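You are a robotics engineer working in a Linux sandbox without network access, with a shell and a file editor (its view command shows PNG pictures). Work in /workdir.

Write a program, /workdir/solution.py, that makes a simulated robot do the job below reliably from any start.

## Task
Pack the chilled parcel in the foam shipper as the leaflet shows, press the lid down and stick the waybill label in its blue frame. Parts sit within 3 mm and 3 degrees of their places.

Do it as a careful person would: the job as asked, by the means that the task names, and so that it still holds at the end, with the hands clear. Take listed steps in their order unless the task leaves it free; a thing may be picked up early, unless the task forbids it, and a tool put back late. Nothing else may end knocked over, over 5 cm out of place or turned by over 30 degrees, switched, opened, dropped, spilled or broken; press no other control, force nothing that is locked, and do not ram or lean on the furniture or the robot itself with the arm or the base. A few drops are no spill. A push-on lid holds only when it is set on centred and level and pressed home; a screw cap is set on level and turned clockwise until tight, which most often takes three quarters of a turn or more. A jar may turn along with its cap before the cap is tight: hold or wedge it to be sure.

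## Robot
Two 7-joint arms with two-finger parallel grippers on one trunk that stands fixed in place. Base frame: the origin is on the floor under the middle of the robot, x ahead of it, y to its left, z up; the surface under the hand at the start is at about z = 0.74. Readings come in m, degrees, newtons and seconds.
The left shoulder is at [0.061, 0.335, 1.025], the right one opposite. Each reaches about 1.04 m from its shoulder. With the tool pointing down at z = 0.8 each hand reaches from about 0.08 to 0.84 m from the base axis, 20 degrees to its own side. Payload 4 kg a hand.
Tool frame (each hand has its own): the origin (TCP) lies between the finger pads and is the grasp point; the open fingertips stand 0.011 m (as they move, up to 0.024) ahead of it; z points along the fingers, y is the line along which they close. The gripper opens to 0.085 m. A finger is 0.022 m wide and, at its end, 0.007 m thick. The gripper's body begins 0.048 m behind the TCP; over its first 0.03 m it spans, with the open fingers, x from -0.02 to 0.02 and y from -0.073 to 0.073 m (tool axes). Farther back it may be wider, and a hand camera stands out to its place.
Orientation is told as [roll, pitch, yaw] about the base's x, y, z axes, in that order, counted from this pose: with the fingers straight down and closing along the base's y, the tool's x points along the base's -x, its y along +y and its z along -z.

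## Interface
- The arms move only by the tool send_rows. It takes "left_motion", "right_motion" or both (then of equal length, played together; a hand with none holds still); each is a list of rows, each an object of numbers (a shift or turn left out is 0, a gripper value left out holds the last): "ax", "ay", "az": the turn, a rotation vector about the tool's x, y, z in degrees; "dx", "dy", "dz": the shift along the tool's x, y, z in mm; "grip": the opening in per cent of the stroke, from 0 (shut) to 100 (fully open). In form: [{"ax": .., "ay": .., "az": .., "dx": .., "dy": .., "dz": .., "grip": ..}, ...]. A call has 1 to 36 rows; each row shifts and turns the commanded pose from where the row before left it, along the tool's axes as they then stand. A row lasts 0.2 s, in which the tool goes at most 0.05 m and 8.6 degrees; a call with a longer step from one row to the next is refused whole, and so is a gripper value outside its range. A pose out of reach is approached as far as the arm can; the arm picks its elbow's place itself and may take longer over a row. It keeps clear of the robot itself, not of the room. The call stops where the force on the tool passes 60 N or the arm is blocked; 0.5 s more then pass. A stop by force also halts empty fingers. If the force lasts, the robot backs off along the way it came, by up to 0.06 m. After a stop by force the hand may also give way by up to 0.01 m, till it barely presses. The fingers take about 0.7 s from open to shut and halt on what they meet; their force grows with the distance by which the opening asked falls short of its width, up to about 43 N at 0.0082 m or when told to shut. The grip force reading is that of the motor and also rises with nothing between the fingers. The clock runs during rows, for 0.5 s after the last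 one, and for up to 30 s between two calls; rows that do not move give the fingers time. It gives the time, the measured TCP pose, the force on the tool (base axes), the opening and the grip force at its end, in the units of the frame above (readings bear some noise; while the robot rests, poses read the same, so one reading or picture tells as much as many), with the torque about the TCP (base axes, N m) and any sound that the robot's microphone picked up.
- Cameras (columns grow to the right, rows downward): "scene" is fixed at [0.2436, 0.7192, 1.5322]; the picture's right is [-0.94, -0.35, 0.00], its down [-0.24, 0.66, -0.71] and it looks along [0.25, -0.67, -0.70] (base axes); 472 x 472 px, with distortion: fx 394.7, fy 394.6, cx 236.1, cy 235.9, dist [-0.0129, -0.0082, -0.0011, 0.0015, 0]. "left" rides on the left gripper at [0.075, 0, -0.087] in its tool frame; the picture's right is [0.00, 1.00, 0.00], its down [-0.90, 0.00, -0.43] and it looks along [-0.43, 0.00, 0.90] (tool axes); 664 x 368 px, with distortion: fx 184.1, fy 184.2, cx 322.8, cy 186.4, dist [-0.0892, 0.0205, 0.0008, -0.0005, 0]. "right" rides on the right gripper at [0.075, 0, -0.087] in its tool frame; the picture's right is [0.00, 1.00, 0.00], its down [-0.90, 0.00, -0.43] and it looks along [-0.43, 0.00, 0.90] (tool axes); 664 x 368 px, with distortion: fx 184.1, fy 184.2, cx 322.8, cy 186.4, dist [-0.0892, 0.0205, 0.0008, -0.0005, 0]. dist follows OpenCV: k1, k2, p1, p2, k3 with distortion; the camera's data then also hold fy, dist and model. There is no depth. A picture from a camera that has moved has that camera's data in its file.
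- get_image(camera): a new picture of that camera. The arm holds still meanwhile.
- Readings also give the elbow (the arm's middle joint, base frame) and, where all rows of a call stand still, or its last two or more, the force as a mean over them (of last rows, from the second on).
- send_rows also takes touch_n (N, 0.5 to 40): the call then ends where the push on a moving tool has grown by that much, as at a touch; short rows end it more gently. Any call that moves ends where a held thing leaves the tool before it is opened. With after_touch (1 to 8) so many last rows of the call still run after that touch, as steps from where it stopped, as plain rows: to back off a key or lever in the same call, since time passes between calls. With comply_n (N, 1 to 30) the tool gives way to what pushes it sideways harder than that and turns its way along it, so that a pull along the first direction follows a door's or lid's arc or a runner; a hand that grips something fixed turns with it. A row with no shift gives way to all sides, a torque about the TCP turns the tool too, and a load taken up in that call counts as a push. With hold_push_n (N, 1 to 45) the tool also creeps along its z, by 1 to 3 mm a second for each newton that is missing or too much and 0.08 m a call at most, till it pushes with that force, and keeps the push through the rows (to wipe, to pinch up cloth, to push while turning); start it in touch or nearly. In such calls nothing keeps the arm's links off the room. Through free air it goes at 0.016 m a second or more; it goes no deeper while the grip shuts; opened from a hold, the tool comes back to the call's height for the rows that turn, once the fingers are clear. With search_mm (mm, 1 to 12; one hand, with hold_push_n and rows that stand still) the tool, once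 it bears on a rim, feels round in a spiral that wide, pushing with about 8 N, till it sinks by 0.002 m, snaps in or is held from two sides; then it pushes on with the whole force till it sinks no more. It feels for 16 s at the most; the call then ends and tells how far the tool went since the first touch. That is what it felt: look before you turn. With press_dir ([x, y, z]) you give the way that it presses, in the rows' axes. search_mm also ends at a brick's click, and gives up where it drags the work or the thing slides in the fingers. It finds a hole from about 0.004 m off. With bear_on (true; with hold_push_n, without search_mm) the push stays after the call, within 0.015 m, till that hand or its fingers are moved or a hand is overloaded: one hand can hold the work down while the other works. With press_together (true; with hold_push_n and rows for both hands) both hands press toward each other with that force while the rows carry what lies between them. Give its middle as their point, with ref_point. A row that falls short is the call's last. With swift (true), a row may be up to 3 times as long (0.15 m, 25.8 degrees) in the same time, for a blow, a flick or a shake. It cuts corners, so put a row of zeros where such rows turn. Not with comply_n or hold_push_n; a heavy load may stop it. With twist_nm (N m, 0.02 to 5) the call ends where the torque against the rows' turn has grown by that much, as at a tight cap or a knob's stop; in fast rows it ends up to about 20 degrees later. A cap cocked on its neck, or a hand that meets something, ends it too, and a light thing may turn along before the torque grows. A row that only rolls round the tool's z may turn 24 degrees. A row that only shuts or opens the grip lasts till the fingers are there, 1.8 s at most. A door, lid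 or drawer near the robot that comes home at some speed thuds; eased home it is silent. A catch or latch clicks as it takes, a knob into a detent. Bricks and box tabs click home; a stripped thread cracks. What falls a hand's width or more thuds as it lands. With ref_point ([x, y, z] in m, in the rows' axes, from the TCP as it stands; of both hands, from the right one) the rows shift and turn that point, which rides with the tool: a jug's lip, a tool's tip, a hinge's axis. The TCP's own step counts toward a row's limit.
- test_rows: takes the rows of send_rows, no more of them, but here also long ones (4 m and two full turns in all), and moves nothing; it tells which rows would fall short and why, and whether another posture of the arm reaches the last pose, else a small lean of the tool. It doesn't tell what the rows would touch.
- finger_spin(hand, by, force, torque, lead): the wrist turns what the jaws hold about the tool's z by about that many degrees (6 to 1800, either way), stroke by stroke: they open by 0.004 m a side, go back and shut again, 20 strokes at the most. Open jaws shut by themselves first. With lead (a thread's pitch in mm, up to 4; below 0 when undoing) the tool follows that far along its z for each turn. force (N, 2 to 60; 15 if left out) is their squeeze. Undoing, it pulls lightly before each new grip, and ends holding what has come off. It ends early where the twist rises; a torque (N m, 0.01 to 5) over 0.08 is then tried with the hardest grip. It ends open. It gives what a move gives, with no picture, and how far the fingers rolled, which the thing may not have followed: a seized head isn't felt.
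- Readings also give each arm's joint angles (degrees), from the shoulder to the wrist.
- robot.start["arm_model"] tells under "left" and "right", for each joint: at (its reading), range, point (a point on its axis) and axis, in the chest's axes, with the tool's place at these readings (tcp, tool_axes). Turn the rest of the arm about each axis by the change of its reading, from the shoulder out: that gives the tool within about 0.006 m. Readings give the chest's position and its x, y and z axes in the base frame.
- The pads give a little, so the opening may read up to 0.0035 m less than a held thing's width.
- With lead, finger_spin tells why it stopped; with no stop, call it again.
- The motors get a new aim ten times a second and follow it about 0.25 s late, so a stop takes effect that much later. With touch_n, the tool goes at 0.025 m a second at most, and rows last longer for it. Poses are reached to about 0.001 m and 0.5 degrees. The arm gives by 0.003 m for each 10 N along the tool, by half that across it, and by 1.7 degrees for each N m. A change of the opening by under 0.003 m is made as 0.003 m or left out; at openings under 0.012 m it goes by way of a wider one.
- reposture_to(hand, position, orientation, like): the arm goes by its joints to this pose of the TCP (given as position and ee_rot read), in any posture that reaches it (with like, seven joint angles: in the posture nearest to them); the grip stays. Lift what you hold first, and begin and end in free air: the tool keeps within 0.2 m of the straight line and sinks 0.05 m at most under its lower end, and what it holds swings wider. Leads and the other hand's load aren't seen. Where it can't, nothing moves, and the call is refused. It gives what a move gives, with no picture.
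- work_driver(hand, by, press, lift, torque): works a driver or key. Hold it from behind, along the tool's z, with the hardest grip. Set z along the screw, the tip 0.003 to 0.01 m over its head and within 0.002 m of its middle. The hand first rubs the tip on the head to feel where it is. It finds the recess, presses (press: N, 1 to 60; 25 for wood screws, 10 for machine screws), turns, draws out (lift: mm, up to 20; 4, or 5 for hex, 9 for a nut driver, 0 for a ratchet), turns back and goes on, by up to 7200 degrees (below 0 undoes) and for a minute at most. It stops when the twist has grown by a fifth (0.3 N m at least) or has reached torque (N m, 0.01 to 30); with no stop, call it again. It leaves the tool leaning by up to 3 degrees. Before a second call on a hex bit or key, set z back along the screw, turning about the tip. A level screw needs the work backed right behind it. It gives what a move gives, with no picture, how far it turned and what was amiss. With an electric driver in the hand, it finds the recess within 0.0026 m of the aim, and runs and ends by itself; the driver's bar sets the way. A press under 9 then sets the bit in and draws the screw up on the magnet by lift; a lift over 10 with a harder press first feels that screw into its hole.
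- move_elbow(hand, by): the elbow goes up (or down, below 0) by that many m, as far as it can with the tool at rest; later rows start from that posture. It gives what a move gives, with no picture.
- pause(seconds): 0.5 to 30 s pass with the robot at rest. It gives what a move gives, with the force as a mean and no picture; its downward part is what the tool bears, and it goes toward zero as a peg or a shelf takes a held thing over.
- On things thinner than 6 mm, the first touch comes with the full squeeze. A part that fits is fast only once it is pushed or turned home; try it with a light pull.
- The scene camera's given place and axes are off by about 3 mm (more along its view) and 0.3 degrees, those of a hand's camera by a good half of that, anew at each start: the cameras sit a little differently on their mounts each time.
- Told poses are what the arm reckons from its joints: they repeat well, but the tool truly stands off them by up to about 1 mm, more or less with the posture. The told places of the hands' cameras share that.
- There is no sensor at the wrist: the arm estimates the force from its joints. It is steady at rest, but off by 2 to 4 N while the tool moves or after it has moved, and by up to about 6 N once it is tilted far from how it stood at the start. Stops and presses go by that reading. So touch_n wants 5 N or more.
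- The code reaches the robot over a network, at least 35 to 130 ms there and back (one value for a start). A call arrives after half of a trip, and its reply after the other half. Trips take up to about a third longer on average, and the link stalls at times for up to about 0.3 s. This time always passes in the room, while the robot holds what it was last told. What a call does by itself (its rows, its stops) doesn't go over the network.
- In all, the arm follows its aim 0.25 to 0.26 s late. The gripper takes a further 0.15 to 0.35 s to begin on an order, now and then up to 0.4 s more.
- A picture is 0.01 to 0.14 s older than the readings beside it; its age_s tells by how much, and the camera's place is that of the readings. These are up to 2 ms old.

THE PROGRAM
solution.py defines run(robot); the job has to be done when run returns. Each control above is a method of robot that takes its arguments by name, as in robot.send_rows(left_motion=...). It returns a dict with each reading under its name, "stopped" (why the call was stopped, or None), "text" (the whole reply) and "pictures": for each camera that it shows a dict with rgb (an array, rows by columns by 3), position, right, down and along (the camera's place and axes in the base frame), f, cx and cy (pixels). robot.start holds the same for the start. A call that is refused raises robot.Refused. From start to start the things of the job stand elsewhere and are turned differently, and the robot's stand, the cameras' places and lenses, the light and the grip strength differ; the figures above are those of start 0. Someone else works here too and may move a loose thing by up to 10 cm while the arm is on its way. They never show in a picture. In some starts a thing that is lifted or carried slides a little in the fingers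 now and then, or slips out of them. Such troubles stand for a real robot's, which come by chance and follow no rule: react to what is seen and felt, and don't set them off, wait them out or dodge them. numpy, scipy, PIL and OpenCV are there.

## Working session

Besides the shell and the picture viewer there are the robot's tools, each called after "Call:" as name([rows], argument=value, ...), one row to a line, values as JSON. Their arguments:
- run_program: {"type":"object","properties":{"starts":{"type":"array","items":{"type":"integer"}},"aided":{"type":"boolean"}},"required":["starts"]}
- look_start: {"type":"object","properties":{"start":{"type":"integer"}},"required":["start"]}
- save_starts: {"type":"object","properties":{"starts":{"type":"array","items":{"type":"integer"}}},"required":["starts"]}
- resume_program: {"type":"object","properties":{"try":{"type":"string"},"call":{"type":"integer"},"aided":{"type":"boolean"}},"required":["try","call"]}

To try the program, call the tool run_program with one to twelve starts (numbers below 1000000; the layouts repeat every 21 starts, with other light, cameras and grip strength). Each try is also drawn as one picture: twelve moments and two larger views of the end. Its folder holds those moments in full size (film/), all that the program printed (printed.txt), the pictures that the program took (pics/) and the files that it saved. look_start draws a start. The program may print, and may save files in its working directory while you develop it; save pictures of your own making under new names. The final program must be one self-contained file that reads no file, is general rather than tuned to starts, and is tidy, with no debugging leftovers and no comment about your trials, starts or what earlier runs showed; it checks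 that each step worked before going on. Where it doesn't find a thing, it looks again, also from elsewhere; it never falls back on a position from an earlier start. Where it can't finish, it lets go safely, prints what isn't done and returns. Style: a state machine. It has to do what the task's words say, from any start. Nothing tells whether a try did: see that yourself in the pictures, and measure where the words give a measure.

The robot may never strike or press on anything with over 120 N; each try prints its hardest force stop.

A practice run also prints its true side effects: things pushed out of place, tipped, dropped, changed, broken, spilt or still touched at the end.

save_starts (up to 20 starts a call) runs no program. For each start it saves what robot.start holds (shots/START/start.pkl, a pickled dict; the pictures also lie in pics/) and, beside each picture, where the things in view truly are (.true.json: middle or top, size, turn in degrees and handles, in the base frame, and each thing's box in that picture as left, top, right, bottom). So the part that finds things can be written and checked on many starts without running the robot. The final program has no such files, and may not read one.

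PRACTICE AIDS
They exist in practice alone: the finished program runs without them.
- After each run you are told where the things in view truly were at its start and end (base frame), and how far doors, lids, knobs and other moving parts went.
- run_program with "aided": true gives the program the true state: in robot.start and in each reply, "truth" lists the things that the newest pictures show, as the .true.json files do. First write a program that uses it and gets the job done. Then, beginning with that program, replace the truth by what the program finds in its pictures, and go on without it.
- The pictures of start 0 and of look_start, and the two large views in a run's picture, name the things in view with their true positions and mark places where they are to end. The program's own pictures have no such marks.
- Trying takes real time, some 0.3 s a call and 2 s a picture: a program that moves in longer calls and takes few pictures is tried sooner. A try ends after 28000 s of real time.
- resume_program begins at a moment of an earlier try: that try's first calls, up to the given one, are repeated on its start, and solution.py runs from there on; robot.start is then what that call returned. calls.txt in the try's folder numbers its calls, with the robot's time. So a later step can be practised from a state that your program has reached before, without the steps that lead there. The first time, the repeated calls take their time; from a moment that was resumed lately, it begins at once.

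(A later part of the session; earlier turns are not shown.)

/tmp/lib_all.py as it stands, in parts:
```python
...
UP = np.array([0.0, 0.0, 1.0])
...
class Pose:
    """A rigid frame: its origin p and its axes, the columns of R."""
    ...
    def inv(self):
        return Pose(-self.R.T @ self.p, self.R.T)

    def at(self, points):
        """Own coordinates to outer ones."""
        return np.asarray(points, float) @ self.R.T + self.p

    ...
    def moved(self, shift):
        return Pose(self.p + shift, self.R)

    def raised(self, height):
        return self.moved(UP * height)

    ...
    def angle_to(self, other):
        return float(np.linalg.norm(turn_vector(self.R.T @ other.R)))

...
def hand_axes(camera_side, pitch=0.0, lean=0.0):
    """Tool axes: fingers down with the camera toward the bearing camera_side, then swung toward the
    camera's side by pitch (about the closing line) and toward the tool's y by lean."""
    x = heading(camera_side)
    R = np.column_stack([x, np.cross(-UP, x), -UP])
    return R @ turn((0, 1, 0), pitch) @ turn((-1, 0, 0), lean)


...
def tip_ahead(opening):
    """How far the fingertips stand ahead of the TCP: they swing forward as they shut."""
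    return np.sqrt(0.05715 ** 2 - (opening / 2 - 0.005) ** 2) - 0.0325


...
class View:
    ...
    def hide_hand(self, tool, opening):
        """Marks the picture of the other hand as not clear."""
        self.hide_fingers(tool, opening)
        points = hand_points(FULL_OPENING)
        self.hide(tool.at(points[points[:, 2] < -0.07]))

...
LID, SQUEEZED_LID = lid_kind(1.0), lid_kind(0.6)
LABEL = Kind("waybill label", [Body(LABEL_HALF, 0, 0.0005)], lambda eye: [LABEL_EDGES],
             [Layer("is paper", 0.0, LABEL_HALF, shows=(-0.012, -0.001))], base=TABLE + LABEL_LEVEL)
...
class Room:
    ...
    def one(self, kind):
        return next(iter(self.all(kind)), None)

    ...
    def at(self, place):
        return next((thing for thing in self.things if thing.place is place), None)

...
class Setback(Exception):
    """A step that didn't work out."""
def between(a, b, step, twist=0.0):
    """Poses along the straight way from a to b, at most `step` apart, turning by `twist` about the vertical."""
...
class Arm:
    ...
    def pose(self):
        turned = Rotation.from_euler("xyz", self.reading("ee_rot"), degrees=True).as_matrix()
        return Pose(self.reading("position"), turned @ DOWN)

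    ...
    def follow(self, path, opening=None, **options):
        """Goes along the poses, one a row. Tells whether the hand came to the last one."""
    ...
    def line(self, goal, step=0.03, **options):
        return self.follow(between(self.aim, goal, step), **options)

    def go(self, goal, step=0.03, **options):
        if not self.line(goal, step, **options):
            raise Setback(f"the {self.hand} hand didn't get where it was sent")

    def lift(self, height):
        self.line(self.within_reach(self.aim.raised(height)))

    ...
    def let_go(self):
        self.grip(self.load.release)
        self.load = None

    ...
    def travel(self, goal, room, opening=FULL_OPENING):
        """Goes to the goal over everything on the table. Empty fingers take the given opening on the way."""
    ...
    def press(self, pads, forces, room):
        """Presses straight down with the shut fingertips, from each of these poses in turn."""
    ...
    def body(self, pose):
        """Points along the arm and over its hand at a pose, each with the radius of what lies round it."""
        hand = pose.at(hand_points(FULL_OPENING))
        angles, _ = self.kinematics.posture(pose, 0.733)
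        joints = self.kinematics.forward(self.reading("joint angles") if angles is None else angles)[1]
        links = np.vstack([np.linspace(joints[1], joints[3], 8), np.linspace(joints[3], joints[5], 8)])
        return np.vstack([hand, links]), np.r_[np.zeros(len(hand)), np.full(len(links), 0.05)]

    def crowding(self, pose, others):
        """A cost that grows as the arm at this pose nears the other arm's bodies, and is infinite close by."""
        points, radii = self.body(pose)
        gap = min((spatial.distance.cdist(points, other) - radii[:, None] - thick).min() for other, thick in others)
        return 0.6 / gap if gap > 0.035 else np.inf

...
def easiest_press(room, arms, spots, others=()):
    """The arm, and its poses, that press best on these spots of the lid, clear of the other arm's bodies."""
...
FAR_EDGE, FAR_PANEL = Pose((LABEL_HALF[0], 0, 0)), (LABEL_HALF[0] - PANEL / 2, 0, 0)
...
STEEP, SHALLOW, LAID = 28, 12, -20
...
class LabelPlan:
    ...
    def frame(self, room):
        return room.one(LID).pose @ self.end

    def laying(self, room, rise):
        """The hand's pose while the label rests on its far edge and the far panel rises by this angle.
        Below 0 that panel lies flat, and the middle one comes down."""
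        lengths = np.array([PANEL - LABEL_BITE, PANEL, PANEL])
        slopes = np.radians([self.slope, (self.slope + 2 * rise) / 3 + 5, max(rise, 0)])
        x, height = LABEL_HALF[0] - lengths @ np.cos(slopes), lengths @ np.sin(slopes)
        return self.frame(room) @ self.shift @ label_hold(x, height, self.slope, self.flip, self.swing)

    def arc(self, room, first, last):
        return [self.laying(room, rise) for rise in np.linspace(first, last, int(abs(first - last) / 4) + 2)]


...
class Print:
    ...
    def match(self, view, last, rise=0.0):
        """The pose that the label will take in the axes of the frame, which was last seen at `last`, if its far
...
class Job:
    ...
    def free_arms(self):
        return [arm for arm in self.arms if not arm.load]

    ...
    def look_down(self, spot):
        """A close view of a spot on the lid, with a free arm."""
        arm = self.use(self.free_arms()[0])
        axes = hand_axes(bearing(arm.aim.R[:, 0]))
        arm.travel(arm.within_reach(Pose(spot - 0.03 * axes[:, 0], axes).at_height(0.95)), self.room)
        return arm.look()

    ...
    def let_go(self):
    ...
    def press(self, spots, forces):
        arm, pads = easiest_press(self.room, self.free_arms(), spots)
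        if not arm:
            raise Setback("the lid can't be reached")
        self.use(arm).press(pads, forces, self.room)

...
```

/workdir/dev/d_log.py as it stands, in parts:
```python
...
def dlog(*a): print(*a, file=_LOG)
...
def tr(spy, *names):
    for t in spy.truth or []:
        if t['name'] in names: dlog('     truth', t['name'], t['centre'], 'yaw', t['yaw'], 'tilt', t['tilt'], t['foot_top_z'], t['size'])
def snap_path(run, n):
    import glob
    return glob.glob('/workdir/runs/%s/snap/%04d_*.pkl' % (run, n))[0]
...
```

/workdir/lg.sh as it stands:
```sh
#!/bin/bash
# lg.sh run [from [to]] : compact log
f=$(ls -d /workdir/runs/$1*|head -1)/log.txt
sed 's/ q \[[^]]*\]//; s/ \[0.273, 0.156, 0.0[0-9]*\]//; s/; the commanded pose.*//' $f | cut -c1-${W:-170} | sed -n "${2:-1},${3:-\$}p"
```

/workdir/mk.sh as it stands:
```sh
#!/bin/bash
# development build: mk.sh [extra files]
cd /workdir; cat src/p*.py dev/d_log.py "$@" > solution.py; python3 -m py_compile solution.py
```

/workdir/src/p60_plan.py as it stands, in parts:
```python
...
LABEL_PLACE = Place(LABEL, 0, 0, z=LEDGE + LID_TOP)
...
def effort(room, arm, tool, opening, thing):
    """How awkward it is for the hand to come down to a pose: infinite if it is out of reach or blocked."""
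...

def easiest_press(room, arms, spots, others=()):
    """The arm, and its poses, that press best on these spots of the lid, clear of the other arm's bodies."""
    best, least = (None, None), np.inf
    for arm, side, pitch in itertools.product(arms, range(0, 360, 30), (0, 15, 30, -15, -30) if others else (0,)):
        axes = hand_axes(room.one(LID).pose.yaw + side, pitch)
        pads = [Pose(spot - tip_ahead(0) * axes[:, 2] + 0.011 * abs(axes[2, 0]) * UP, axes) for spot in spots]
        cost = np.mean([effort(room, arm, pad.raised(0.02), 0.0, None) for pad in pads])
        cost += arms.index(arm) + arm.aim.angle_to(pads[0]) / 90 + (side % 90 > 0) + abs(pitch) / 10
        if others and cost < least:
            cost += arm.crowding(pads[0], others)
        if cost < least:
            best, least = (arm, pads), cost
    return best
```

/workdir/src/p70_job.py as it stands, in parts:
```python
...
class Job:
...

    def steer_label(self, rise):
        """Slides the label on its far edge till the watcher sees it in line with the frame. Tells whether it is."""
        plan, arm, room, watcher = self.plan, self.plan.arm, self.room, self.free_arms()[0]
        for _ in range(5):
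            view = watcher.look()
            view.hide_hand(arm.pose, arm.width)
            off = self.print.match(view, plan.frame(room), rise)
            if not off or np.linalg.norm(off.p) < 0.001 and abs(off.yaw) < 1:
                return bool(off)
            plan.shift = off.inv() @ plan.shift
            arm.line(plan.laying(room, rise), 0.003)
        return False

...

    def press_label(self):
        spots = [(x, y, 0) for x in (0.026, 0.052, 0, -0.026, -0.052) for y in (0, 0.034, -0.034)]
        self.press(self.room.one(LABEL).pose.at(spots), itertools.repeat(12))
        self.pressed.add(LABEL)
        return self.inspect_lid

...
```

View /workdir/v/a.png

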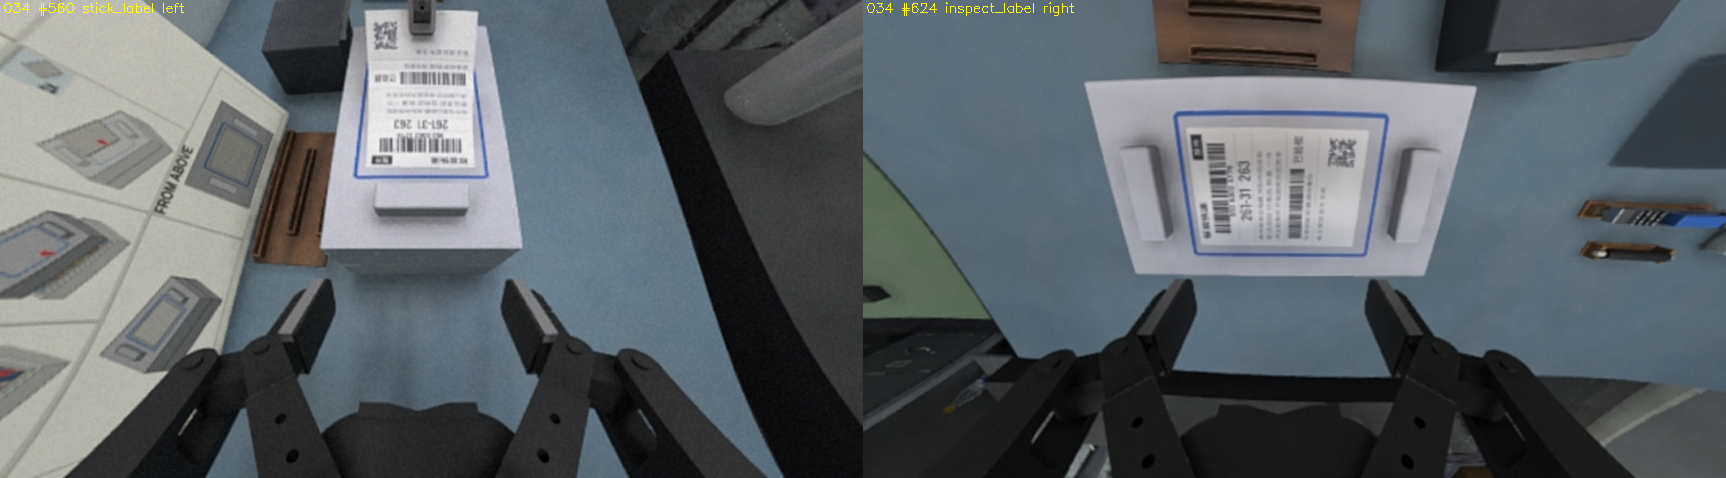

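```bash
cd /workdir && cat > dev/x20.py <<'E'
RESUME = (snap_path('034_start27', 558), 'stick_label')
def HOOK(job, spy):
    spy.state='x'
    plan, room = job.plan, job.room; arm=plan.arm; w=job.free_arms()[0]; post=w.aim
    def look(tag, rise):
        dlog('--', tag); v=w.look(); job.print.match(v, plan.frame(room), rise)
    last=STEEP
    for r in (12,4,0,-4,-10,-20):
        arm.follow(plan.arc(room,last,r)); last=r; look('rise %d'%r, max(r,0))
    helper, pads = easiest_press(room, job.free_arms(), [plan.frame(room).at(FAR_PANEL)], [arm.body(arm.aim)])
    helper.press(pads,[12],room); w.travel(post,room); look('tacked',0)
    arm.let_go(); look('open',0)
    arm.line(arm.aim.moved(-0.04 * arm.aim.R[:, 2]), 0.005); look('away',0)
E
./mk.sh dev/x20.py
```

```text
(no output)
```

Call:
resume_program(try="034_start27", call=558, aided=true)

```text
start 27: the program ran to its end; ended at 758 s after 24 calls; force stops 0; side effects: none; picture: runs/035_start27/film.png
truly, at the start (base frame, m): foam shipper middle [0.619, -0.153, 0.771], turned -87.0 degrees; long divider middle [0.813, -0.12, 0.767], turned -90.0 degrees; short divider middle [0.775, -0.12, 0.767], turned -90.0 degrees; short divider middle [0.737, -0.12, 0.767], turned -90.0 degrees; chilli sauce bottle middle [0.399, -0.287, 0.779], turned 169.0 degrees; honey bottle middle [0.464, -0.171, 0.779], turned -19.0 degrees; chilli sauce bottle middle [0.658, -0.412, 0.779], turned 99.0 degrees; chilli sauce bottle middle [0.543, -0.43, 0.779], turned -73.0 degrees; honey bottle middle [0.828, -0.491, 0.779], turned -152.0 degrees; chilli sauce bottle middle [0.361, -0.427, 0.779], turned -17.0 degrees; ice brick middle [0.866, 0.241, 0.774], turned -117.0 degrees; ice brick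 middle [0.67, 0.292, 0.774], turned -37.0 degrees; ice brick middle [0.742, 0.261, 0.774], turned -73.0 degrees; ice brick middle [0.472, 0.24, 0.774], turned 10.0 degrees; foam lid middle [0.675, 0.131, 0.777], turned 0.0 degrees; waybill label middle [0.778, -0.365, 0.815], turned -84.0 degrees
truly, at the end (base frame, m): foam shipper middle [0.621, -0.153, 0.771], turned -87.0 degrees; foam lid middle [0.621, -0.154, 0.831], turned -87.0 degrees; waybill label middle [0.619, -0.154, 0.85], turned 3.0 degrees; label feeder middle [0.795, -0.363, 0.777], turned -84.0 degrees; leaflet middle [0.93, -0.048, 0.873], turned -91.0 degrees; roll cover middle [0.71, -0.645, 0.785], turned -90.0 degrees; print head middle [0.605, -0.65, 0.765], turned -90.0 degrees
```

```bash
cd /workdir && W=150 ./lg.sh 035 | grep -v "fit\["
```

```text
  #559 t723.1 send_ r n7 [0.6218, -0.2055, 0.9133] F [-1.3, 0.0, 1.2] w 0.0003 36.8 
-- rise 12
  #560 pic left | label-lid [9.1, 1.5, 48.0] yaw 0.0 tilt 27 z [0.85, 0.909] lid tilt 0 | lid true-believed [-0.1, -0.3, 0.0]
     match [0.1, 0.8, 0.7, 11.1] 0.98
  #561 t725.0 send_ r n5 [0.6221, -0.2077, 0.9033] F [-1.8, -0.3, 1.0] w 0.0003 36.7 
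-- rise 4
  #562 pic left | label-lid [8.1, 1.6, 44.0] yaw 0.0 tilt 22 z [0.85, 0.899] lid tilt 0 | lid true-believed [-0.1, -0.3, 0.0]
     match [0.5, 1.0, 0.5, 3.2] 0.97
  #563 t726.6 send_ r n4 [0.6225, -0.209, 0.8988] F [-0.4, -0.1, 1.8] w 0.0003 37.3 
-- rise 0
  #564 pic left | label-lid [6.1, 1.7, 41.0] yaw 0.0 tilt 16 z [0.85, 0.894] lid tilt 0 | lid true-believed [-0.1, 0.7, 0.0]
     match [-0.5, 0.4, 0.8, 2.8] 0.96
  #565 t728.3 send_ r n4 [0.6223, -0.2092, 0.8964] F [-1.0, 0.0, 1.1] w 0.0003 37.0 
-- rise -4
  #566 pic left | label-lid [5.1, 1.7, 40.0] yaw 0.0 tilt 13 z [0.85, 0.892] lid tilt 0 | lid true-believed [-0.1, 1.7, 0.0]
     match [-0.5, 0.7, 0.4, 2.1] 0.97
  #567 t730.1 send_ r n4 [0.6225, -0.2108, 0.8937] F [-1.0, -0.6, 1.1] w 0.0003 37.3 
-- rise -10
  #568 pic left | label-lid [5.1, 1.7, 39.0] yaw 0.0 tilt 9 z [0.85, 0.889] lid tilt 0 | lid true-believed [-0.1, 0.7, 0.0]
     match [-0.4, 0.5, 0.6, 2.9] 0.96
  #569 t732.1 send_ r n5 [0.6227, -0.2117, 0.8889] F [-1.9, 0.2, 2.1] w 0.0003 37.3 
-- rise -20
  #570 pic left | label-lid [5.1, 1.7, 36.0] yaw 0.0 tilt 3 z [0.85, 0.885] lid tilt 0 | lid true-believed [-0.1, -0.3, 0.0]
     match [-0.4, 0.7, 0.5, 2.6] 0.97
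  #572 t740.0 send_ l n33 [0.6187, -0.0975, 0.906] F [-2.2, -2.4, 2.7] w 0.0 36.5 
  #573 t741.8 send_ l n6 [0.619, -0.098, 0.8776] F [-1.0, -2.6, 2.3] w 0.0 35.6 
  #574 t744.3 send_ l n10 [0.6195, -0.098, 0.8688] F [-3.3, -1.2, 9.2] w 0.0 34.7 
  #575 t745.7 send_ l n4 [0.6188, -0.0979, 0.9066] F [-3.7, -0.5, 0.7] w 0.0 35.9 
  #577 t752.9 send_ l n33 [0.612, 0.0296, 0.9101] F [-3.2, -2.3, 2.2] w 0.0851 0.0 
-- tacked
  #578 pic left | label-lid [6.1, 1.7, 36.0] yaw 0.0 tilt 6 z [0.85, 0.885] lid tilt 0 | lid true-believed [-0.1, -0.3, 0.0]
     match [-0.3, 1.0, 0.4, -0.4] 0.96
  #579 t754.8 send_ r n1 [0.6225, -0.2113, 0.8893] F [-2.7, -0.5, 0.9] w 0.012 0.3 
-- open
  #580 pic left | label-lid [3.1, 1.8, 35.0] yaw 0.0 tilt 13 z [0.85, 0.882] lid tilt 0 | lid true-believed [-0.1, -0.3, 0.0]
     match [-0.5, 0.9, 0.5, -0.6] 0.96
  #581 t757.5 send_ r n9 [0.6238, -0.2402, 0.9172] F [-0.8, -0.6, -0.6] w 0.012 0.1 
-- away
  #582 pic left | label-lid [0.1, 2.0, 19.0] yaw 0.0 tilt 0 z [0.85, 0.85] lid tilt 0 | lid true-believed [-0.1, -0.3, 0.0]
     match [-0.4, 0.9, 0.4, -0.2] 0.96
== end t757.5
```

```bash
cd /workdir && sed -i 's/for r in (12,4,0,-4,-10,-20)/for r in (12,-20)/' dev/x20.py && ./mk.sh dev/x20.py
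```

```text
(no output)
```

Call:
resume_program(try="034_start27", call=558, aided=true)

```text
start 27: the program ran to its end; ended at 751 s after 16 calls; force stops 0; side effects: none; picture: runs/036_start27/film.png
truly, at the start (base frame, m): foam shipper middle [0.619, -0.153, 0.771], turned -87.0 degrees; long divider middle [0.813, -0.12, 0.767], turned -90.0 degrees; short divider middle [0.775, -0.12, 0.767], turned -90.0 degrees; short divider middle [0.737, -0.12, 0.767], turned -90.0 degrees; chilli sauce bottle middle [0.399, -0.287, 0.779], turned 169.0 degrees; honey bottle middle [0.464, -0.171, 0.779], turned -19.0 degrees; chilli sauce bottle middle [0.658, -0.412, 0.779], turned 99.0 degrees; chilli sauce bottle middle [0.543, -0.43, 0.779], turned -73.0 degrees; honey bottle middle [0.828, -0.491, 0.779], turned -152.0 degrees; chilli sauce bottle middle [0.361, -0.427, 0.779], turned -17.0 degrees; ice brick middle [0.866, 0.241, 0.774], turned -117.0 degrees; ice brick middle [0.67, 0.292, 0.774], turned -37.0 degrees; ice brick middle [0.742, 0.261, 0.774], turned -73.0 degrees; ice brick middle [0.472, 0.24, 0.774], turned 10.0 degrees; foam lid middle [0.675, 0.131, 0.777], turned 0.0 degrees; waybill label middle [0.778, -0.365, 0.815], turned -84.0 degrees
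truly, at the end (base frame, m): foam shipper middle [0.621, -0.153, 0.771], turned -87.0 degrees; foam lid middle [0.621, -0.154, 0.831], turned -87.0 degrees; waybill label middle [0.62, -0.154, 0.85], turned 3.0 degrees; label feeder middle [0.795, -0.363, 0.777], turned -84.0 degrees; leaflet middle [0.93, -0.048, 0.873], turned -91.0 degrees; roll cover middle [0.71, -0.645, 0.785], turned -90.0 degrees; print head middle [0.605, -0.65, 0.765], turned -90.0 degrees
```

```bash
cd /workdir && W=150 ./lg.sh 036 | grep -v "fit\["
```

```text
  #559 t723.1 send_ r n7 [0.6219, -0.2056, 0.9133] F [-1.3, 0.0, 1.2] w 0.0003 37.0 
-- rise 12
  #560 pic left | label-lid [9.1, 1.5, 48.0] yaw 0.0 tilt 27 z [0.85, 0.909] lid tilt 0 | lid true-believed [-0.1, -0.3, 0.0]
     match [0.2, 0.8, 0.7, 11.1] 0.98
  #561 t726.2 send_ r n11 [0.6227, -0.2116, 0.8889] F [-1.1, -1.0, 1.1] w 0.0003 37.0 
-- rise -20
  #562 pic left | label-lid [5.1, 1.7, 36.0] yaw 0.0 tilt 3 z [0.85, 0.885] lid tilt 0 | lid true-believed [-0.1, -0.3, 0.0]
     match [-0.2, 0.9, 0.3, 2.5] 0.96
  #564 t733.9 send_ l n33 [0.6187, -0.0978, 0.906] F [-1.5, -1.0, 1.9] w 0.0 36.4 
  #565 t735.6 send_ l n6 [0.6189, -0.0979, 0.8776] F [-2.2, -0.8, 2.3] w 0.0 36.6 
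  #566 t738.2 send_ l n10 [0.6195, -0.0981, 0.8685] F [-2.3, -2.4, 8.1] w 0.0 35.5 
  #567 t739.6 send_ l n4 [0.6192, -0.0981, 0.9057] F [-2.6, -0.6, 2.4] w 0.0 36.0 
  #569 t746.8 send_ l n33 [0.6113, 0.0289, 0.9098] F [-0.9, -2.6, 1.6] w 0.0851 0.0 
-- tacked
  #570 pic left | label-lid [6.1, 1.7, 36.0] yaw 0.0 tilt 6 z [0.85, 0.885] lid tilt 0 | lid true-believed [-0.1, -0.3, 0.0]
     match [-0.1, 0.7, 0.6, 0.3] 0.96
  #571 t748.2 send_ r n1 [0.6226, -0.2115, 0.8891] F [-1.4, -1.0, 0.1] w 0.012 0.0 
-- open
  #572 pic left | label-lid [4.1, 1.8, 34.0] yaw 0.0 tilt 6 z [0.85, 0.88] lid tilt 0 | lid true-believed [-0.1, -0.3, 0.0]
     match [-0.2, 0.8, 0.4, 0.9] 0.97
  #573 t750.9 send_ r n9 [0.6239, -0.2403, 0.9176] F [-0.7, -0.1, -1.7] w 0.012 0.1 
-- away
  #574 pic left | label-lid [0.1, 1.0, 19.0] yaw 0.0 tilt 0 z [0.85, 0.85] lid tilt 0 | lid true-believed [-0.1, -0.3, 0.0]
     match [-0.1, 0.7, 0.4, 0.8] 0.96
== end t750.9
```

```bash
cd /workdir && cat > dev/x21.py <<'E'
RESUME = (snap_path('034_start27', 569), 'choose')
def HOOK(job, spy):
    spy.state='x'; room=job.room; label=room.one(LABEL); spy.end=room.one(LID).pose.inv()@label.pose
    def look(tag):
        dlog('--', tag); job.print.match(job.look_down(label.pose.p), label.pose)
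    look('before')
    for x in (0.026, 0.052, 0, -0.026, -0.052):
        job.press(label.pose.at([(x, y, 0) for y in (0, 0.034, -0.034)]), itertools.repeat(12)); look(x)
E
./mk.sh dev/x21.py
```

```text
(no output)
```

Call:
resume_program(try="034_start27", call=569, aided=true)

```text
start 27: the program ran to its end; ended at 855 s after 76 calls; force stops 0; side effects: none; picture: runs/037_start27/film.png
truly, at the start (base frame, m): foam shipper middle [0.619, -0.153, 0.771], turned -87.0 degrees; long divider middle [0.813, -0.12, 0.767], turned -90.0 degrees; short divider middle [0.775, -0.12, 0.767], turned -90.0 degrees; short divider middle [0.737, -0.12, 0.767], turned -90.0 degrees; chilli sauce bottle middle [0.399, -0.287, 0.779], turned 169.0 degrees; honey bottle middle [0.464, -0.171, 0.779], turned -19.0 degrees; chilli sauce bottle middle [0.658, -0.412, 0.779], turned 99.0 degrees; chilli sauce bottle middle [0.543, -0.43, 0.779], turned -73.0 degrees; honey bottle middle [0.828, -0.491, 0.779], turned -152.0 degrees; chilli sauce bottle middle [0.361, -0.427, 0.779], turned -17.0 degrees; ice brick middle [0.866, 0.241, 0.774], turned -117.0 degrees; ice brick middle [0.67, 0.292, 0.774], turned -37.0 degrees; ice brick middle [0.742, 0.261, 0.774], turned -73.0 degrees; ice brick middle [0.472, 0.24, 0.774], turned 10.0 degrees; foam lid middle [0.675, 0.131, 0.777], turned 0.0 degrees; waybill label middle [0.778, -0.365, 0.815], turned -84.0 degrees
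truly, at the end (base frame, m): foam shipper middle [0.623, -0.152, 0.771], turned -87.0 degrees; foam lid middle [0.623, -0.152, 0.831], turned -87.0 degrees; waybill label middle [0.622, -0.153, 0.85], turned 3.0 degrees; post cap middle [0.405, 0.489, 0.747], turned -90.0 degrees; code plate middle [0.525, 0.52, 0.763], turned -90.0 degrees; post cap middle [0.405, 0.545, 0.747], turned -90.0 degrees; post cap middle [0.405, 0.601, 0.747], turned -90.0 degrees; code plate middle [0.525, 0.624, 0.763], turned -90.0 degrees; shelf divider middle [0.64, 0.492, 0.768], turned -90.0 degrees; label feeder middle [0.795, -0.363, 0.777], turned -84.0 degrees; shelf divider middle [0.64, 0.532, 0.768], turned -90.0 degrees; shelf divider middle [0.64, 0.572, 0.768], turned -90.0 degrees; leaflet middle [0.93, -0.048, 0.873], turned -91.0 degrees; shelf divider middle [0.64, 0.612, 0.768], turned -90.0 degrees; shelf divider middle [0.64, 0.652, 0.768], turned -90.0 degrees
```

```bash
cd /workdir && W=150 ./lg.sh 037 | grep -v "fit\[\|send_"
```

```text
-- before
  #575 pic right | label-lid [-0.9, 1.0, 19.0] yaw 0.0 tilt 0 z [0.85, 0.851] lid tilt 0 | lid true-believed [-1.1, 0.7, 0.0]
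     match [-0.3, 0.9, 0.5, 1.5] 0.96
-- 0.026
  #589 pic right | label-lid [0.1, 1.0, 19.0] yaw 0.0 tilt 0 z [0.85, 0.851] lid tilt 0 | lid true-believed [-0.1, 0.7, 0.0]
     match [-0.1, 1.1, 0.4, -0.1] 0.96
-- 0.052
  #603 pic right | label-lid [-0.9, 1.0, 19.0] yaw 0.0 tilt 0 z [0.85, 0.85] lid tilt 0 | lid true-believed [-0.1, 1.7, 0.0]
     match [-0.2, 1.1, 0.5, -0.2] 0.96
-- 0
  #617 pic right | label-lid [-0.9, 1.0, 19.0] yaw 0.0 tilt 0 z [0.85, 0.85] lid tilt 0 | lid true-believed [0.9, 1.7, 0.0]
     match [-0.2, 1.1, 0.4, -1.6] 0.96
-- -0.026
  #631 pic right | label-lid [-0.9, 1.0, 19.0] yaw 0.0 tilt 0 z [0.85, 0.851] lid tilt 0 | lid true-believed [1.9, 1.7, 0.0]
     match [0.1, 1.4, 0.2, -2.8] 0.96
-- -0.052
  #645 pic right | label-lid [-0.9, 1.0, 19.0] yaw 0.0 tilt 0 z [0.85, 0.85] lid tilt 0 | lid true-believed [1.9, 1.7, 0.0]
     match [-0.1, 1.3, 0.4, -0.7] 0.97
== end t855.4
```

```bash
cd /workdir && cat > dev/x20.py <<'E'
RESUME = (snap_path('034_start27', 558), 'stick_label')
PITCH=-30
def HOOK(job, spy):
    spy.state='x'
    plan, room = job.plan, job.room; arm=plan.arm; w=job.free_arms()[0]; post=w.aim
    def look(tag, rise):
        dlog('--', tag); v=w.look(); job.print.match(v, plan.frame(room), rise)
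    arm.follow(plan.arc(room,STEEP,7)); look('rise', 7)
    axes=hand_axes(plan.frame(room).yaw, PITCH); spot=plan.frame(room).at(FAR_PANEL)
    pad=Pose(spot - tip_ahead(0) * axes[:, 2] + 0.011 * abs(axes[2, 0]) * UP, axes)
    dlog(pad.p, w.crowding(pad,[arm.body(arm.aim)]))
    w.press([pad],[12],room); w.travel(post,room); look('tacked',0)
E
./mk.sh dev/x20.py
```

```text
(no output)
```

Call:
resume_program(try="034_start27", call=558, aided=true)

```text
start 27: the program ran to its end; ended at 744 s after 10 calls; force stops 0; side effects: cold label is still touched; picture: runs/038_start27/film.png
truly, at the start (base frame, m): foam shipper middle [0.619, -0.153, 0.771], turned -87.0 degrees; long divider middle [0.813, -0.12, 0.767], turned -90.0 degrees; short divider middle [0.775, -0.12, 0.767], turned -90.0 degrees; short divider middle [0.737, -0.12, 0.767], turned -90.0 degrees; chilli sauce bottle middle [0.399, -0.287, 0.779], turned 169.0 degrees; honey bottle middle [0.464, -0.171, 0.779], turned -19.0 degrees; chilli sauce bottle middle [0.658, -0.412, 0.779], turned 99.0 degrees; chilli sauce bottle middle [0.543, -0.43, 0.779], turned -73.0 degrees; honey bottle middle [0.828, -0.491, 0.779], turned -152.0 degrees; chilli sauce bottle middle [0.361, -0.427, 0.779], turned -17.0 degrees; ice brick middle [0.866, 0.241, 0.774], turned -117.0 degrees; ice brick middle [0.67, 0.292, 0.774], turned -37.0 degrees; ice brick middle [0.742, 0.261, 0.774], turned -73.0 degrees; ice brick middle [0.472, 0.24, 0.774], turned 10.0 degrees; foam lid middle [0.675, 0.131, 0.777], turned 0.0 degrees; waybill label middle [0.778, -0.365, 0.815], turned -84.0 degrees
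truly, at the end (base frame, m): foam shipper middle [0.621, -0.153, 0.771], turned -87.0 degrees; foam lid middle [0.621, -0.154, 0.831], turned -87.0 degrees; waybill label middle [0.619, -0.146, 0.876], turned 3.0 degrees; label feeder middle [0.795, -0.363, 0.777], turned -84.0 degrees; leaflet middle [0.93, -0.048, 0.873], turned -91.0 degrees
```

```bash
cd /workdir && W=150 ./lg.sh 038 | grep -v "fit\["; sed -i 's/PITCH=-30/PITCH=0/' dev/x20.py; ./mk.sh dev/x20.py
```

```text
  #559 t723.3 send_ r n8 [0.6223, -0.2076, 0.9072] F [-1.6, 0.6, 2.3] w 0.0003 37.0 
-- rise
  #560 pic left | label-lid [8.1, 1.6, 45.0] yaw 0.0 tilt 24 z [0.85, 0.903] lid tilt 0 | lid true-believed [-0.1, -0.3, 0.0]
     match [0.1, 0.7, 0.5, 7.0] 0.97
[ 0.61832083 -0.09826731  0.87615774] 8.2401912333979
  #562 t731.0 send_ l n33 [0.6186, -0.0972, 0.9064] F [-2.2, 0.0, 1.1] w 0.0 36.3 
  #563 t732.7 send_ l n6 [0.6189, -0.0979, 0.8775] F [-1.7, -1.0, 3.4] w 0.0 36.1 
  #564 t735.3 send_ l n10 [0.619, -0.0992, 0.8703] F [-2.0, -1.2, 7.8] w 0.0 35.1 
  #565 t736.6 send_ l n4 [0.6187, -0.0984, 0.9055] F [-2.8, -2.4, 1.7] w 0.0 36.1 
  #567 t743.9 send_ l n33 [0.6113, 0.0292, 0.9091] F [-3.0, -2.1, 1.7] w 0.0851 0.0 
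-- tacked
  #568 pic left | label-lid [8.1, 1.6, 45.0] yaw 0.0 tilt 24 z [0.85, 0.903] lid tilt 0 | lid true-believed [-0.1, -0.3, 0.0]
     match [0.6, 0.4, 0.7, 6.3] 0.96
== end t743.9
```

Call:
resume_program(try="034_start27", call=558, aided=true)

```text
start 27: the program ran to its end; ended at 743 s after 10 calls; force stops 0; side effects: cold label is still touched; picture: runs/039_start27/film.png
truly, at the start (base frame, m): foam shipper middle [0.619, -0.153, 0.771], turned -87.0 degrees; long divider middle [0.813, -0.12, 0.767], turned -90.0 degrees; short divider middle [0.775, -0.12, 0.767], turned -90.0 degrees; short divider middle [0.737, -0.12, 0.767], turned -90.0 degrees; chilli sauce bottle middle [0.399, -0.287, 0.779], turned 169.0 degrees; honey bottle middle [0.464, -0.171, 0.779], turned -19.0 degrees; chilli sauce bottle middle [0.658, -0.412, 0.779], turned 99.0 degrees; chilli sauce bottle middle [0.543, -0.43, 0.779], turned -73.0 degrees; honey bottle middle [0.828, -0.491, 0.779], turned -152.0 degrees; chilli sauce bottle middle [0.361, -0.427, 0.779], turned -17.0 degrees; ice brick middle [0.866, 0.241, 0.774], turned -117.0 degrees; ice brick middle [0.67, 0.292, 0.774], turned -37.0 degrees; ice brick middle [0.742, 0.261, 0.774], turned -73.0 degrees; ice brick middle [0.472, 0.24, 0.774], turned 10.0 degrees; foam lid middle [0.675, 0.131, 0.777], turned 0.0 degrees; waybill label middle [0.778, -0.365, 0.815], turned -84.0 degrees
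truly, at the end (base frame, m): foam shipper middle [0.621, -0.153, 0.771], turned -87.0 degrees; foam lid middle [0.621, -0.154, 0.831], turned -87.0 degrees; waybill label middle [0.619, -0.146, 0.876], turned 3.0 degrees; label feeder middle [0.795, -0.363, 0.777], turned -84.0 degrees; leaflet middle [0.93, -0.048, 0.873], turned -91.0 degrees
```

```bash
cd /workdir && W=150 ./lg.sh 039 | grep -v "fit\["
```

```text
  #559 t723.3 send_ r n8 [0.6223, -0.2076, 0.9072] F [-1.6, 0.6, 2.3] w 0.0003 37.0 
-- rise
  #560 pic left | label-lid [8.1, 1.6, 45.0] yaw 0.0 tilt 24 z [0.85, 0.903] lid tilt 0 | lid true-believed [-0.1, -0.3, 0.0]
     match [0.1, 0.7, 0.5, 7.0] 0.97
[ 0.61893606 -0.11046724  0.87393086] inf
  #562 t730.3 send_ l n30 [0.6188, -0.1104, 0.9036] F [0.0, -0.5, 0.4] w 0.0 36.3 
  #563 t732.0 send_ l n6 [0.6188, -0.1103, 0.8756] F [1.0, 0.4, 2.4] w 0.0 36.1 
  #564 t734.6 send_ l n10 [0.6192, -0.1116, 0.8689] F [1.5, -2.7, 8.7] w 0.0 34.6 
  #565 t736.0 send_ l n4 [0.6193, -0.1102, 0.9024] F [-0.2, -1.6, 1.2] w 0.0 36.1 
  #567 t742.8 send_ l n30 [0.6117, 0.0287, 0.9105] F [-2.6, -2.6, 2.6] w 0.0851 0.2 
-- tacked
  #568 pic left | label-lid [8.1, 1.6, 45.0] yaw 0.0 tilt 24 z [0.85, 0.903] lid tilt 0 | lid true-believed [-0.1, -0.3, 0.0]
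     match [0.6, 0.8, 0.4, 6.2] 0.97
== end t742.8
```

```bash
cd /workdir && for r in 025_start27 025_start35 025_start30; do ./lg.sh $r | grep -A14 "== press_lid" | grep "n10"; done; ./lg.sh 034 | grep "n10 " | awk '{print $6,$7,$8,$12}' | tr '\n' ';'; cat > dev/x20.py <<'E'
RESUME = (snap_path('034_start27', 558), 'stick_label')
def HOOK(job, spy):
    spy.state='x'
    plan, room = job.plan, job.room; arm=plan.arm; w=job.free_arms()[0]; post=w.aim
    def look(tag, rise):
        dlog('--', tag); v=w.look(); job.print.match(v, plan.frame(room), rise)
    arm.follow(plan.arc(room,STEEP,7))
    axes=hand_axes(plan.frame(room).yaw, -30); spot=plan.frame(room).at(FAR_PANEL)
    pad=Pose(spot - tip_ahead(0) * axes[:, 2] + 0.011 * abs(axes[2, 0]) * UP, axes)
    w.travel(pad.raised(0.02),room,opening=0)
    for h in (0.004,0.001,-0.001,-0.003,-0.005,-0.007):
        w.line(pad.raised(h),0.003); w.follow([w.aim]*2); arm.look(); tr(spy,'foam lid')
    w.look()
    w.line(pad.raised(0.02),0.003); arm.look()
E
./mk.sh dev/x20.py
```

```text
  #527 t669.5 send_ r n10 [0.62, -0.1507, 0.9055] F [-1.9, -0.3, -0.5] w 0.0 29.9 
  #529 t673.9 send_ r n10 [0.6216, -0.1504, 0.8621] F [-5.8, -3.9, 34.5] w 0.0 34.8 
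  #532 t679.6 send_ r n10 [0.624, -0.2125, 0.8635] F [-2.2, -1.8, 16.3] w 0.0 34.5 
  #535 t685.7 send_ r n10 [0.6172, -0.0907, 0.8631] F [-2.6, -0.1, 17.1] w 0.0 35.1 
  #402 t524.4 send_ l n10 [0.5053, -0.1061, 0.8622] F [-4.1, 4.2, 34.0] w 0.0 24.9 
  #405 t530.0 send_ l n10 [0.5038, -0.1671, 0.8635] F [-0.3, 0.7, 16.9] w 0.0 25.4 
  #408 t536.3 send_ l n10 [0.5069, -0.0453, 0.8635] F [-0.4, 2.5, 17.7] w 0.0 25.2 
  #307 t452.7 send_ l n10 [0.4004, -0.0029, 0.862] F [-4.1, 3.0, 34.9] w 0.0 17.1 
  #310 t458.4 send_ l n10 [0.3397, -0.007, 0.8629] F [-3.1, 2.0, 18.3] w 0.0 16.6 
  #313 t464.7 send_ l n10 [0.461, 0.0021, 0.8632] F [-0.8, 1.0, 17.1] w 0.0 17.1 
[0.6193, -0.0986, 0.8703] 9.9];[0.6212, -0.1272, 0.8741] 12.4];[0.5863, -0.1294, 0.8735] 11.5];[0.6541, -0.1257, 0.8697] 9.0];[0.6185, -0.1007, 0.8698] 10.0];[0.5849, -0.1029, 0.8673] 10.6];[0.6536, -0.1001, 0.8679] 10.4];[0.622, -0.154, 0.8743] 12.6];[0.5876, -0.1556, 0.869] 11.3];[0.6564, -0.1521, 0.8704] 11.6];[0.6232, -0.1799, 0.8735] 12.2];[0.5892, -0.1806, 0.8689] 10.6];[0.6575, -0.1781, 0.8687] 10.6];[0.6241, -0.206, 0.8679] 10.1];[0.5901, -0.2071, 0.8675] 9.9];[0.6579, -0.2036, 0.868] 10.1];
```

Call:
resume_program(try="034_start27", call=558, aided=true)

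```text
start 27: the program ran to its end; ended at 748 s after 24 calls; force stops 0; side effects: cold label is still touched; picture: runs/040_start27/film.png
truly, at the start (base frame, m): foam shipper middle [0.619, -0.153, 0.771], turned -87.0 degrees; long divider middle [0.813, -0.12, 0.767], turned -90.0 degrees; short divider middle [0.775, -0.12, 0.767], turned -90.0 degrees; short divider middle [0.737, -0.12, 0.767], turned -90.0 degrees; chilli sauce bottle middle [0.399, -0.287, 0.779], turned 169.0 degrees; honey bottle middle [0.464, -0.171, 0.779], turned -19.0 degrees; chilli sauce bottle middle [0.658, -0.412, 0.779], turned 99.0 degrees; chilli sauce bottle middle [0.543, -0.43, 0.779], turned -73.0 degrees; honey bottle middle [0.828, -0.491, 0.779], turned -152.0 degrees; chilli sauce bottle middle [0.361, -0.427, 0.779], turned -17.0 degrees; ice brick middle [0.866, 0.241, 0.774], turned -117.0 degrees; ice brick middle [0.67, 0.292, 0.774], turned -37.0 degrees; ice brick middle [0.742, 0.261, 0.774], turned -73.0 degrees; ice brick middle [0.472, 0.24, 0.774], turned 10.0 degrees; foam lid middle [0.675, 0.131, 0.777], turned 0.0 degrees; waybill label middle [0.778, -0.365, 0.815], turned -84.0 degrees
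truly, at the end (base frame, m): foam shipper middle [0.621, -0.154, 0.771], turned -87.0 degrees; foam lid middle [0.621, -0.154, 0.831], turned -87.0 degrees; waybill label middle [0.619, -0.146, 0.876], turned 3.0 degrees; label feeder middle [0.795, -0.363, 0.777], turned -84.0 degrees; leaflet middle [0.93, -0.048, 0.873], turned -91.0 degrees
```

```bash
cd /workdir && W=130 ./lg.sh 040 | grep -v "fit\[\|n2 "
```

```text
  #559 t723.3 send_ r n8 [0.6223, -0.2076, 0.9072] F [-1.6, 0.6, 2.3] w 0.0003 37.0 
  #561 t730.7 send_ l n34 [0.619, -0.0978, 0.8963] F [0.5, -0.8, 2.3] w 0.0 36.3 
  #562 t732.7 send_ l n7 [0.619, -0.098, 0.8802] F [-2.5, -1.5, 3.2] w 0.0 36.4 
  #563 t733.9 send_ l n3 [0.6191, -0.098, 0.8805] F [-2.5, -1.5, 3.2] w 0.0 36.6 
  #564 pic right | label-lid [8.1, 1.6, 45.0] yaw 0.0 tilt 24 z [0.85, 0.903] lid tilt 0 | lid true-believed [-0.1, -0.3, 0.0]
     truth foam lid [0.621, -0.154, 0.831] yaw -87.0 tilt 0 [0.794, 0.868]
  #565 t735.1 send_ l n3 [0.6193, -0.0982, 0.8773] F [-2.8, -1.8, 2.8] w 0.0 36.8 
  #566 t736.3 send_ l n3 [0.6193, -0.0982, 0.8774] F [-2.8, -1.8, 2.8] w 0.0 36.0 
  #567 pic right | label-lid [8.1, 1.6, 45.0] yaw 0.0 tilt 25 z [0.85, 0.903] lid tilt 0 | lid true-believed [-0.1, -0.3, 0.0]
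     truth foam lid [0.621, -0.154, 0.831] yaw -87.0 tilt 0 [0.794, 0.868]
  #569 t738.5 send_ l n3 [0.619, -0.0981, 0.8758] F [-3.0, -2.1, 5.4] w 0.0 35.2 
  #570 pic right | label-lid [7.1, 1.6, 46.0] yaw 0.0 tilt 30 z [0.849, 0.903] lid tilt 0 | lid true-believed [-0.1, -0.3, -1.0]
     truth foam lid [0.621, -0.154, 0.83] yaw -87.0 tilt 0 [0.793, 0.868]
  #572 t740.7 send_ l n3 [0.6191, -0.0981, 0.8742] F [-2.2, -1.7, 5.9] w 0.0 35.0 
  #573 pic right | label-lid [6.1, 1.7, 45.0] yaw 0.0 tilt 33 z [0.848, 0.903] lid tilt 0 | lid true-believed [-0.1, -0.3, -1.0]
     truth foam lid [0.621, -0.154, 0.83] yaw -87.0 tilt 0 [0.792, 0.867]
  #575 t742.9 send_ l n3 [0.6192, -0.0982, 0.8723] F [-1.9, -1.9, 6.0] w 0.0 35.3 
  #576 pic right | label-lid [6.1, 1.7, 45.0] yaw 0.0 tilt 35 z [0.846, 0.903] lid tilt 0 | lid true-believed [-0.1, -0.3, -2.0]
     truth foam lid [0.621, -0.154, 0.829] yaw -87.0 tilt 0 [0.791, 0.866]
  #578 t745.1 send_ l n3 [0.6191, -0.0987, 0.871] F [-1.9, -2.2, 7.8] w 0.0 34.6 
  #579 pic right | label-lid [7.1, 1.6, 46.0] yaw 0.0 tilt 36 z [0.845, 0.903] lid tilt 0 | lid true-believed [-0.1, -1.3, -3.0]
     truth foam lid [0.621, -0.155, 0.828] yaw -87.0 tilt 0 [0.791, 0.866]
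  #580 pic left | label-lid [7.1, 1.6, 45.0] yaw 0.0 tilt 37 z [0.845, 0.903] lid tilt 0 | lid true-believed [-0.1, -1.3, -2.0]
  #581 t748.1 send_ l n11 [0.6191, -0.0984, 0.8958] F [-1.6, -0.2, 0.0] w 0.0 36.2 
  #582 pic right | label-lid [8.1, 1.6, 45.0] yaw 0.0 tilt 24 z [0.85, 0.903] lid tilt 0 | lid true-believed [-0.1, -0.3, 0.0]
== end t748.1
```

```bash
cd /workdir && python3 - <<'E'
p='src/p70_job.py'; s=open(p).read()
old=s[s.index('    def steer_label(self, rise):'):s.index('    def press_label(self):')]
new='''    def steer_label(self, rise, looks):
        """Slides the label on its far edge till the watcher sees it in line with the frame. Tells whether it is."""
        plan, arm, room, watcher = self.plan, self.plan.arm, self.room, self.free_arms()[0]
        for _ in range(looks):
            view = watcher.look()
            view.hide_hand(arm.pose, arm.width)
            off = self.print.match(view, plan.frame(room), max(rise, 0))
            if not off or np.linalg.norm(off.p) < 0.001 and abs(off.yaw) < 1:
                return bool(off)
            plan.shift = off.inv() @ plan.shift
            arm.line(plan.laying(room, rise), 0.003)
        return False

    def lay_label(self):
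        """Sets the hanging label down on its far edge, where the glue doesn't take yet, and steers it into place."""
        plan, arm, room = self.plan, self.plan.arm, self.room
        arc = plan.arc(room, plan.hanging, STEEP)
        arm.travel(arc[0].raised(0.03), room)
        if not arm.follow(between(arm.aim, arc[0], 0.01) + arc[1:]) or not self.steer_label(STEEP, 6):
            plan.shift = Pose()
            raise Setback("the label isn't seen in line with its frame")
        return self.stick_label

    def stick_label(self):
        """Lays the label out and lets go. From here on the glue may take, so the label is never lifted again."""
        plan, arm, room = self.plan, self.plan.arm, self.room
        for first, last, looks in ((STEEP, SHALLOW, 4), (SHALLOW, LAID, 2)):
            arm.follow(plan.arc(room, first, last))
            self.steer_label(last, looks)
        plan.thing.pose, plan.thing.place = plan.frame(room), LABEL_PLACE
        arm.let_go()
        arm.line(arm.aim.moved(-0.04 * arm.aim.R[:, 2]), 0.005)
        arm.lift(0.06)
        return self.choose

'''
s=s.replace(old,new)
open(p,'w').write(s)
p='src/p60_plan.py'; s=open(p).read()
old=s[s.index('def easiest_press('):]
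new='''def easiest_press(room, arms, spots):
    """The arm, and its poses, that press best on these spots of the lid."""
    best, least = (None, None), np.inf
    for arm, side in itertools.product(arms, range(0, 360, 30)):
        pads = [Pose(spot + tip_ahead(0) * UP, hand_axes(room.one(LID).pose.yaw + side)) for spot in spots]
        cost = np.mean([effort(room, arm, pad.raised(0.02), 0.0, None) for pad in pads])
        cost += arms.index(arm) + arm.aim.angle_to(pads[0]) / 90 + (side % 90 > 0)
        if cost < least:
            best, least = (arm, pads), cost
    return best
'''
s=s.replace(old,new); open(p,'w').write(s)
E
./mk.sh && echo ok; cat dev/ev2.py
```

```text
ok
from off import *
import re
NM={'long divider':LONG_DIVIDER,'short divider':SHORT_DIVIDER,'chilli sauce bottle':CHILLI,'honey bottle':HONEY,'ice brick':BRICK}
for d in sum([sorted(glob.glob('/workdir/runs/%s*'%r),key=lambda d:int(d.split('start')[1])) for r in sys.argv[1:]],[]):
    if not os.path.exists(d+'/pics.pkl'): print(d,'no pics'); continue
    P=load_pics(d); log=open(d+'/log.txt').read(); dev={}; lab=lid=None
    for n,l in P.items():
        T=l[4] or []; N={t['name']:t for t in T}; sh=N.get('foam shipper')
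        if l[0]=='pulltest': break
        if 'waybill label' in N and 'foam lid' in N:
            a,b=N['waybill label'],N['foam lid']; lab=(np.round(tpose(b).local(a['centre'])[:2]*1000,1).tolist(),wrap(a['yaw']+90-b['yaw'],180))
        if not sh: continue
        if 'foam lid' in N: lid=(np.round((tpose(sh).local(N['foam lid']['centre'])-[0,0,0.091])*1000,1).tolist(),N['foam lid']['tilt'])
        if 'S' not in dev: dev['S']=sh['yaw']
        F=tpose(sh)
        if abs(wrap(F.yaw-dev['S']))>90: F=F@Pose.flat(0,0,0,180)
        for t in T:
            k=NM.get(t['name'])
            if not k: continue
            q=F.local(t['centre'])
            for i,p in enumerate(PACKING):
                e=q-p.pose.at([0,0,k.height/2])
                if p.kind is k and np.hypot(*e[:2])<0.02 and abs(e[2])<0.02:
                    dev[i]=(np.linalg.norm(e)*1000,np.round(e*1000,1).tolist(),abs(wrap(tpose(t).yaw-F.yaw-p.pose.yaw,180)) if k.period else 0,t['tilt'],t['name'])
    dev.pop('S',None); w=max(dev.values(),default=None)
    pull=re.findall(r'truth foam shipper .*? tilt (\S+) (\[.*?\])',log.split('== pulltest')[1]) if '== pulltest' in log else None
    print(os.path.basename(d),'t',re.findall(r'== end t(\S+)',log),'parts',len(dev),'worst %.1f %s %s'%(w[0],w[1],w[4][:5]) if w else '','ang',max((max(v[2],v[3]) for v in dev.values()),default=0),'lid',lid,'label',lab,'pull',pull and pull[-1],'repos',log.count(' repos '))
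    for m in re.findall(r'!! setback (.*)',log): print('      !',m[:100])
    if 'Traceback' in log: print(log[log.index('Traceback'):][-400:])
```

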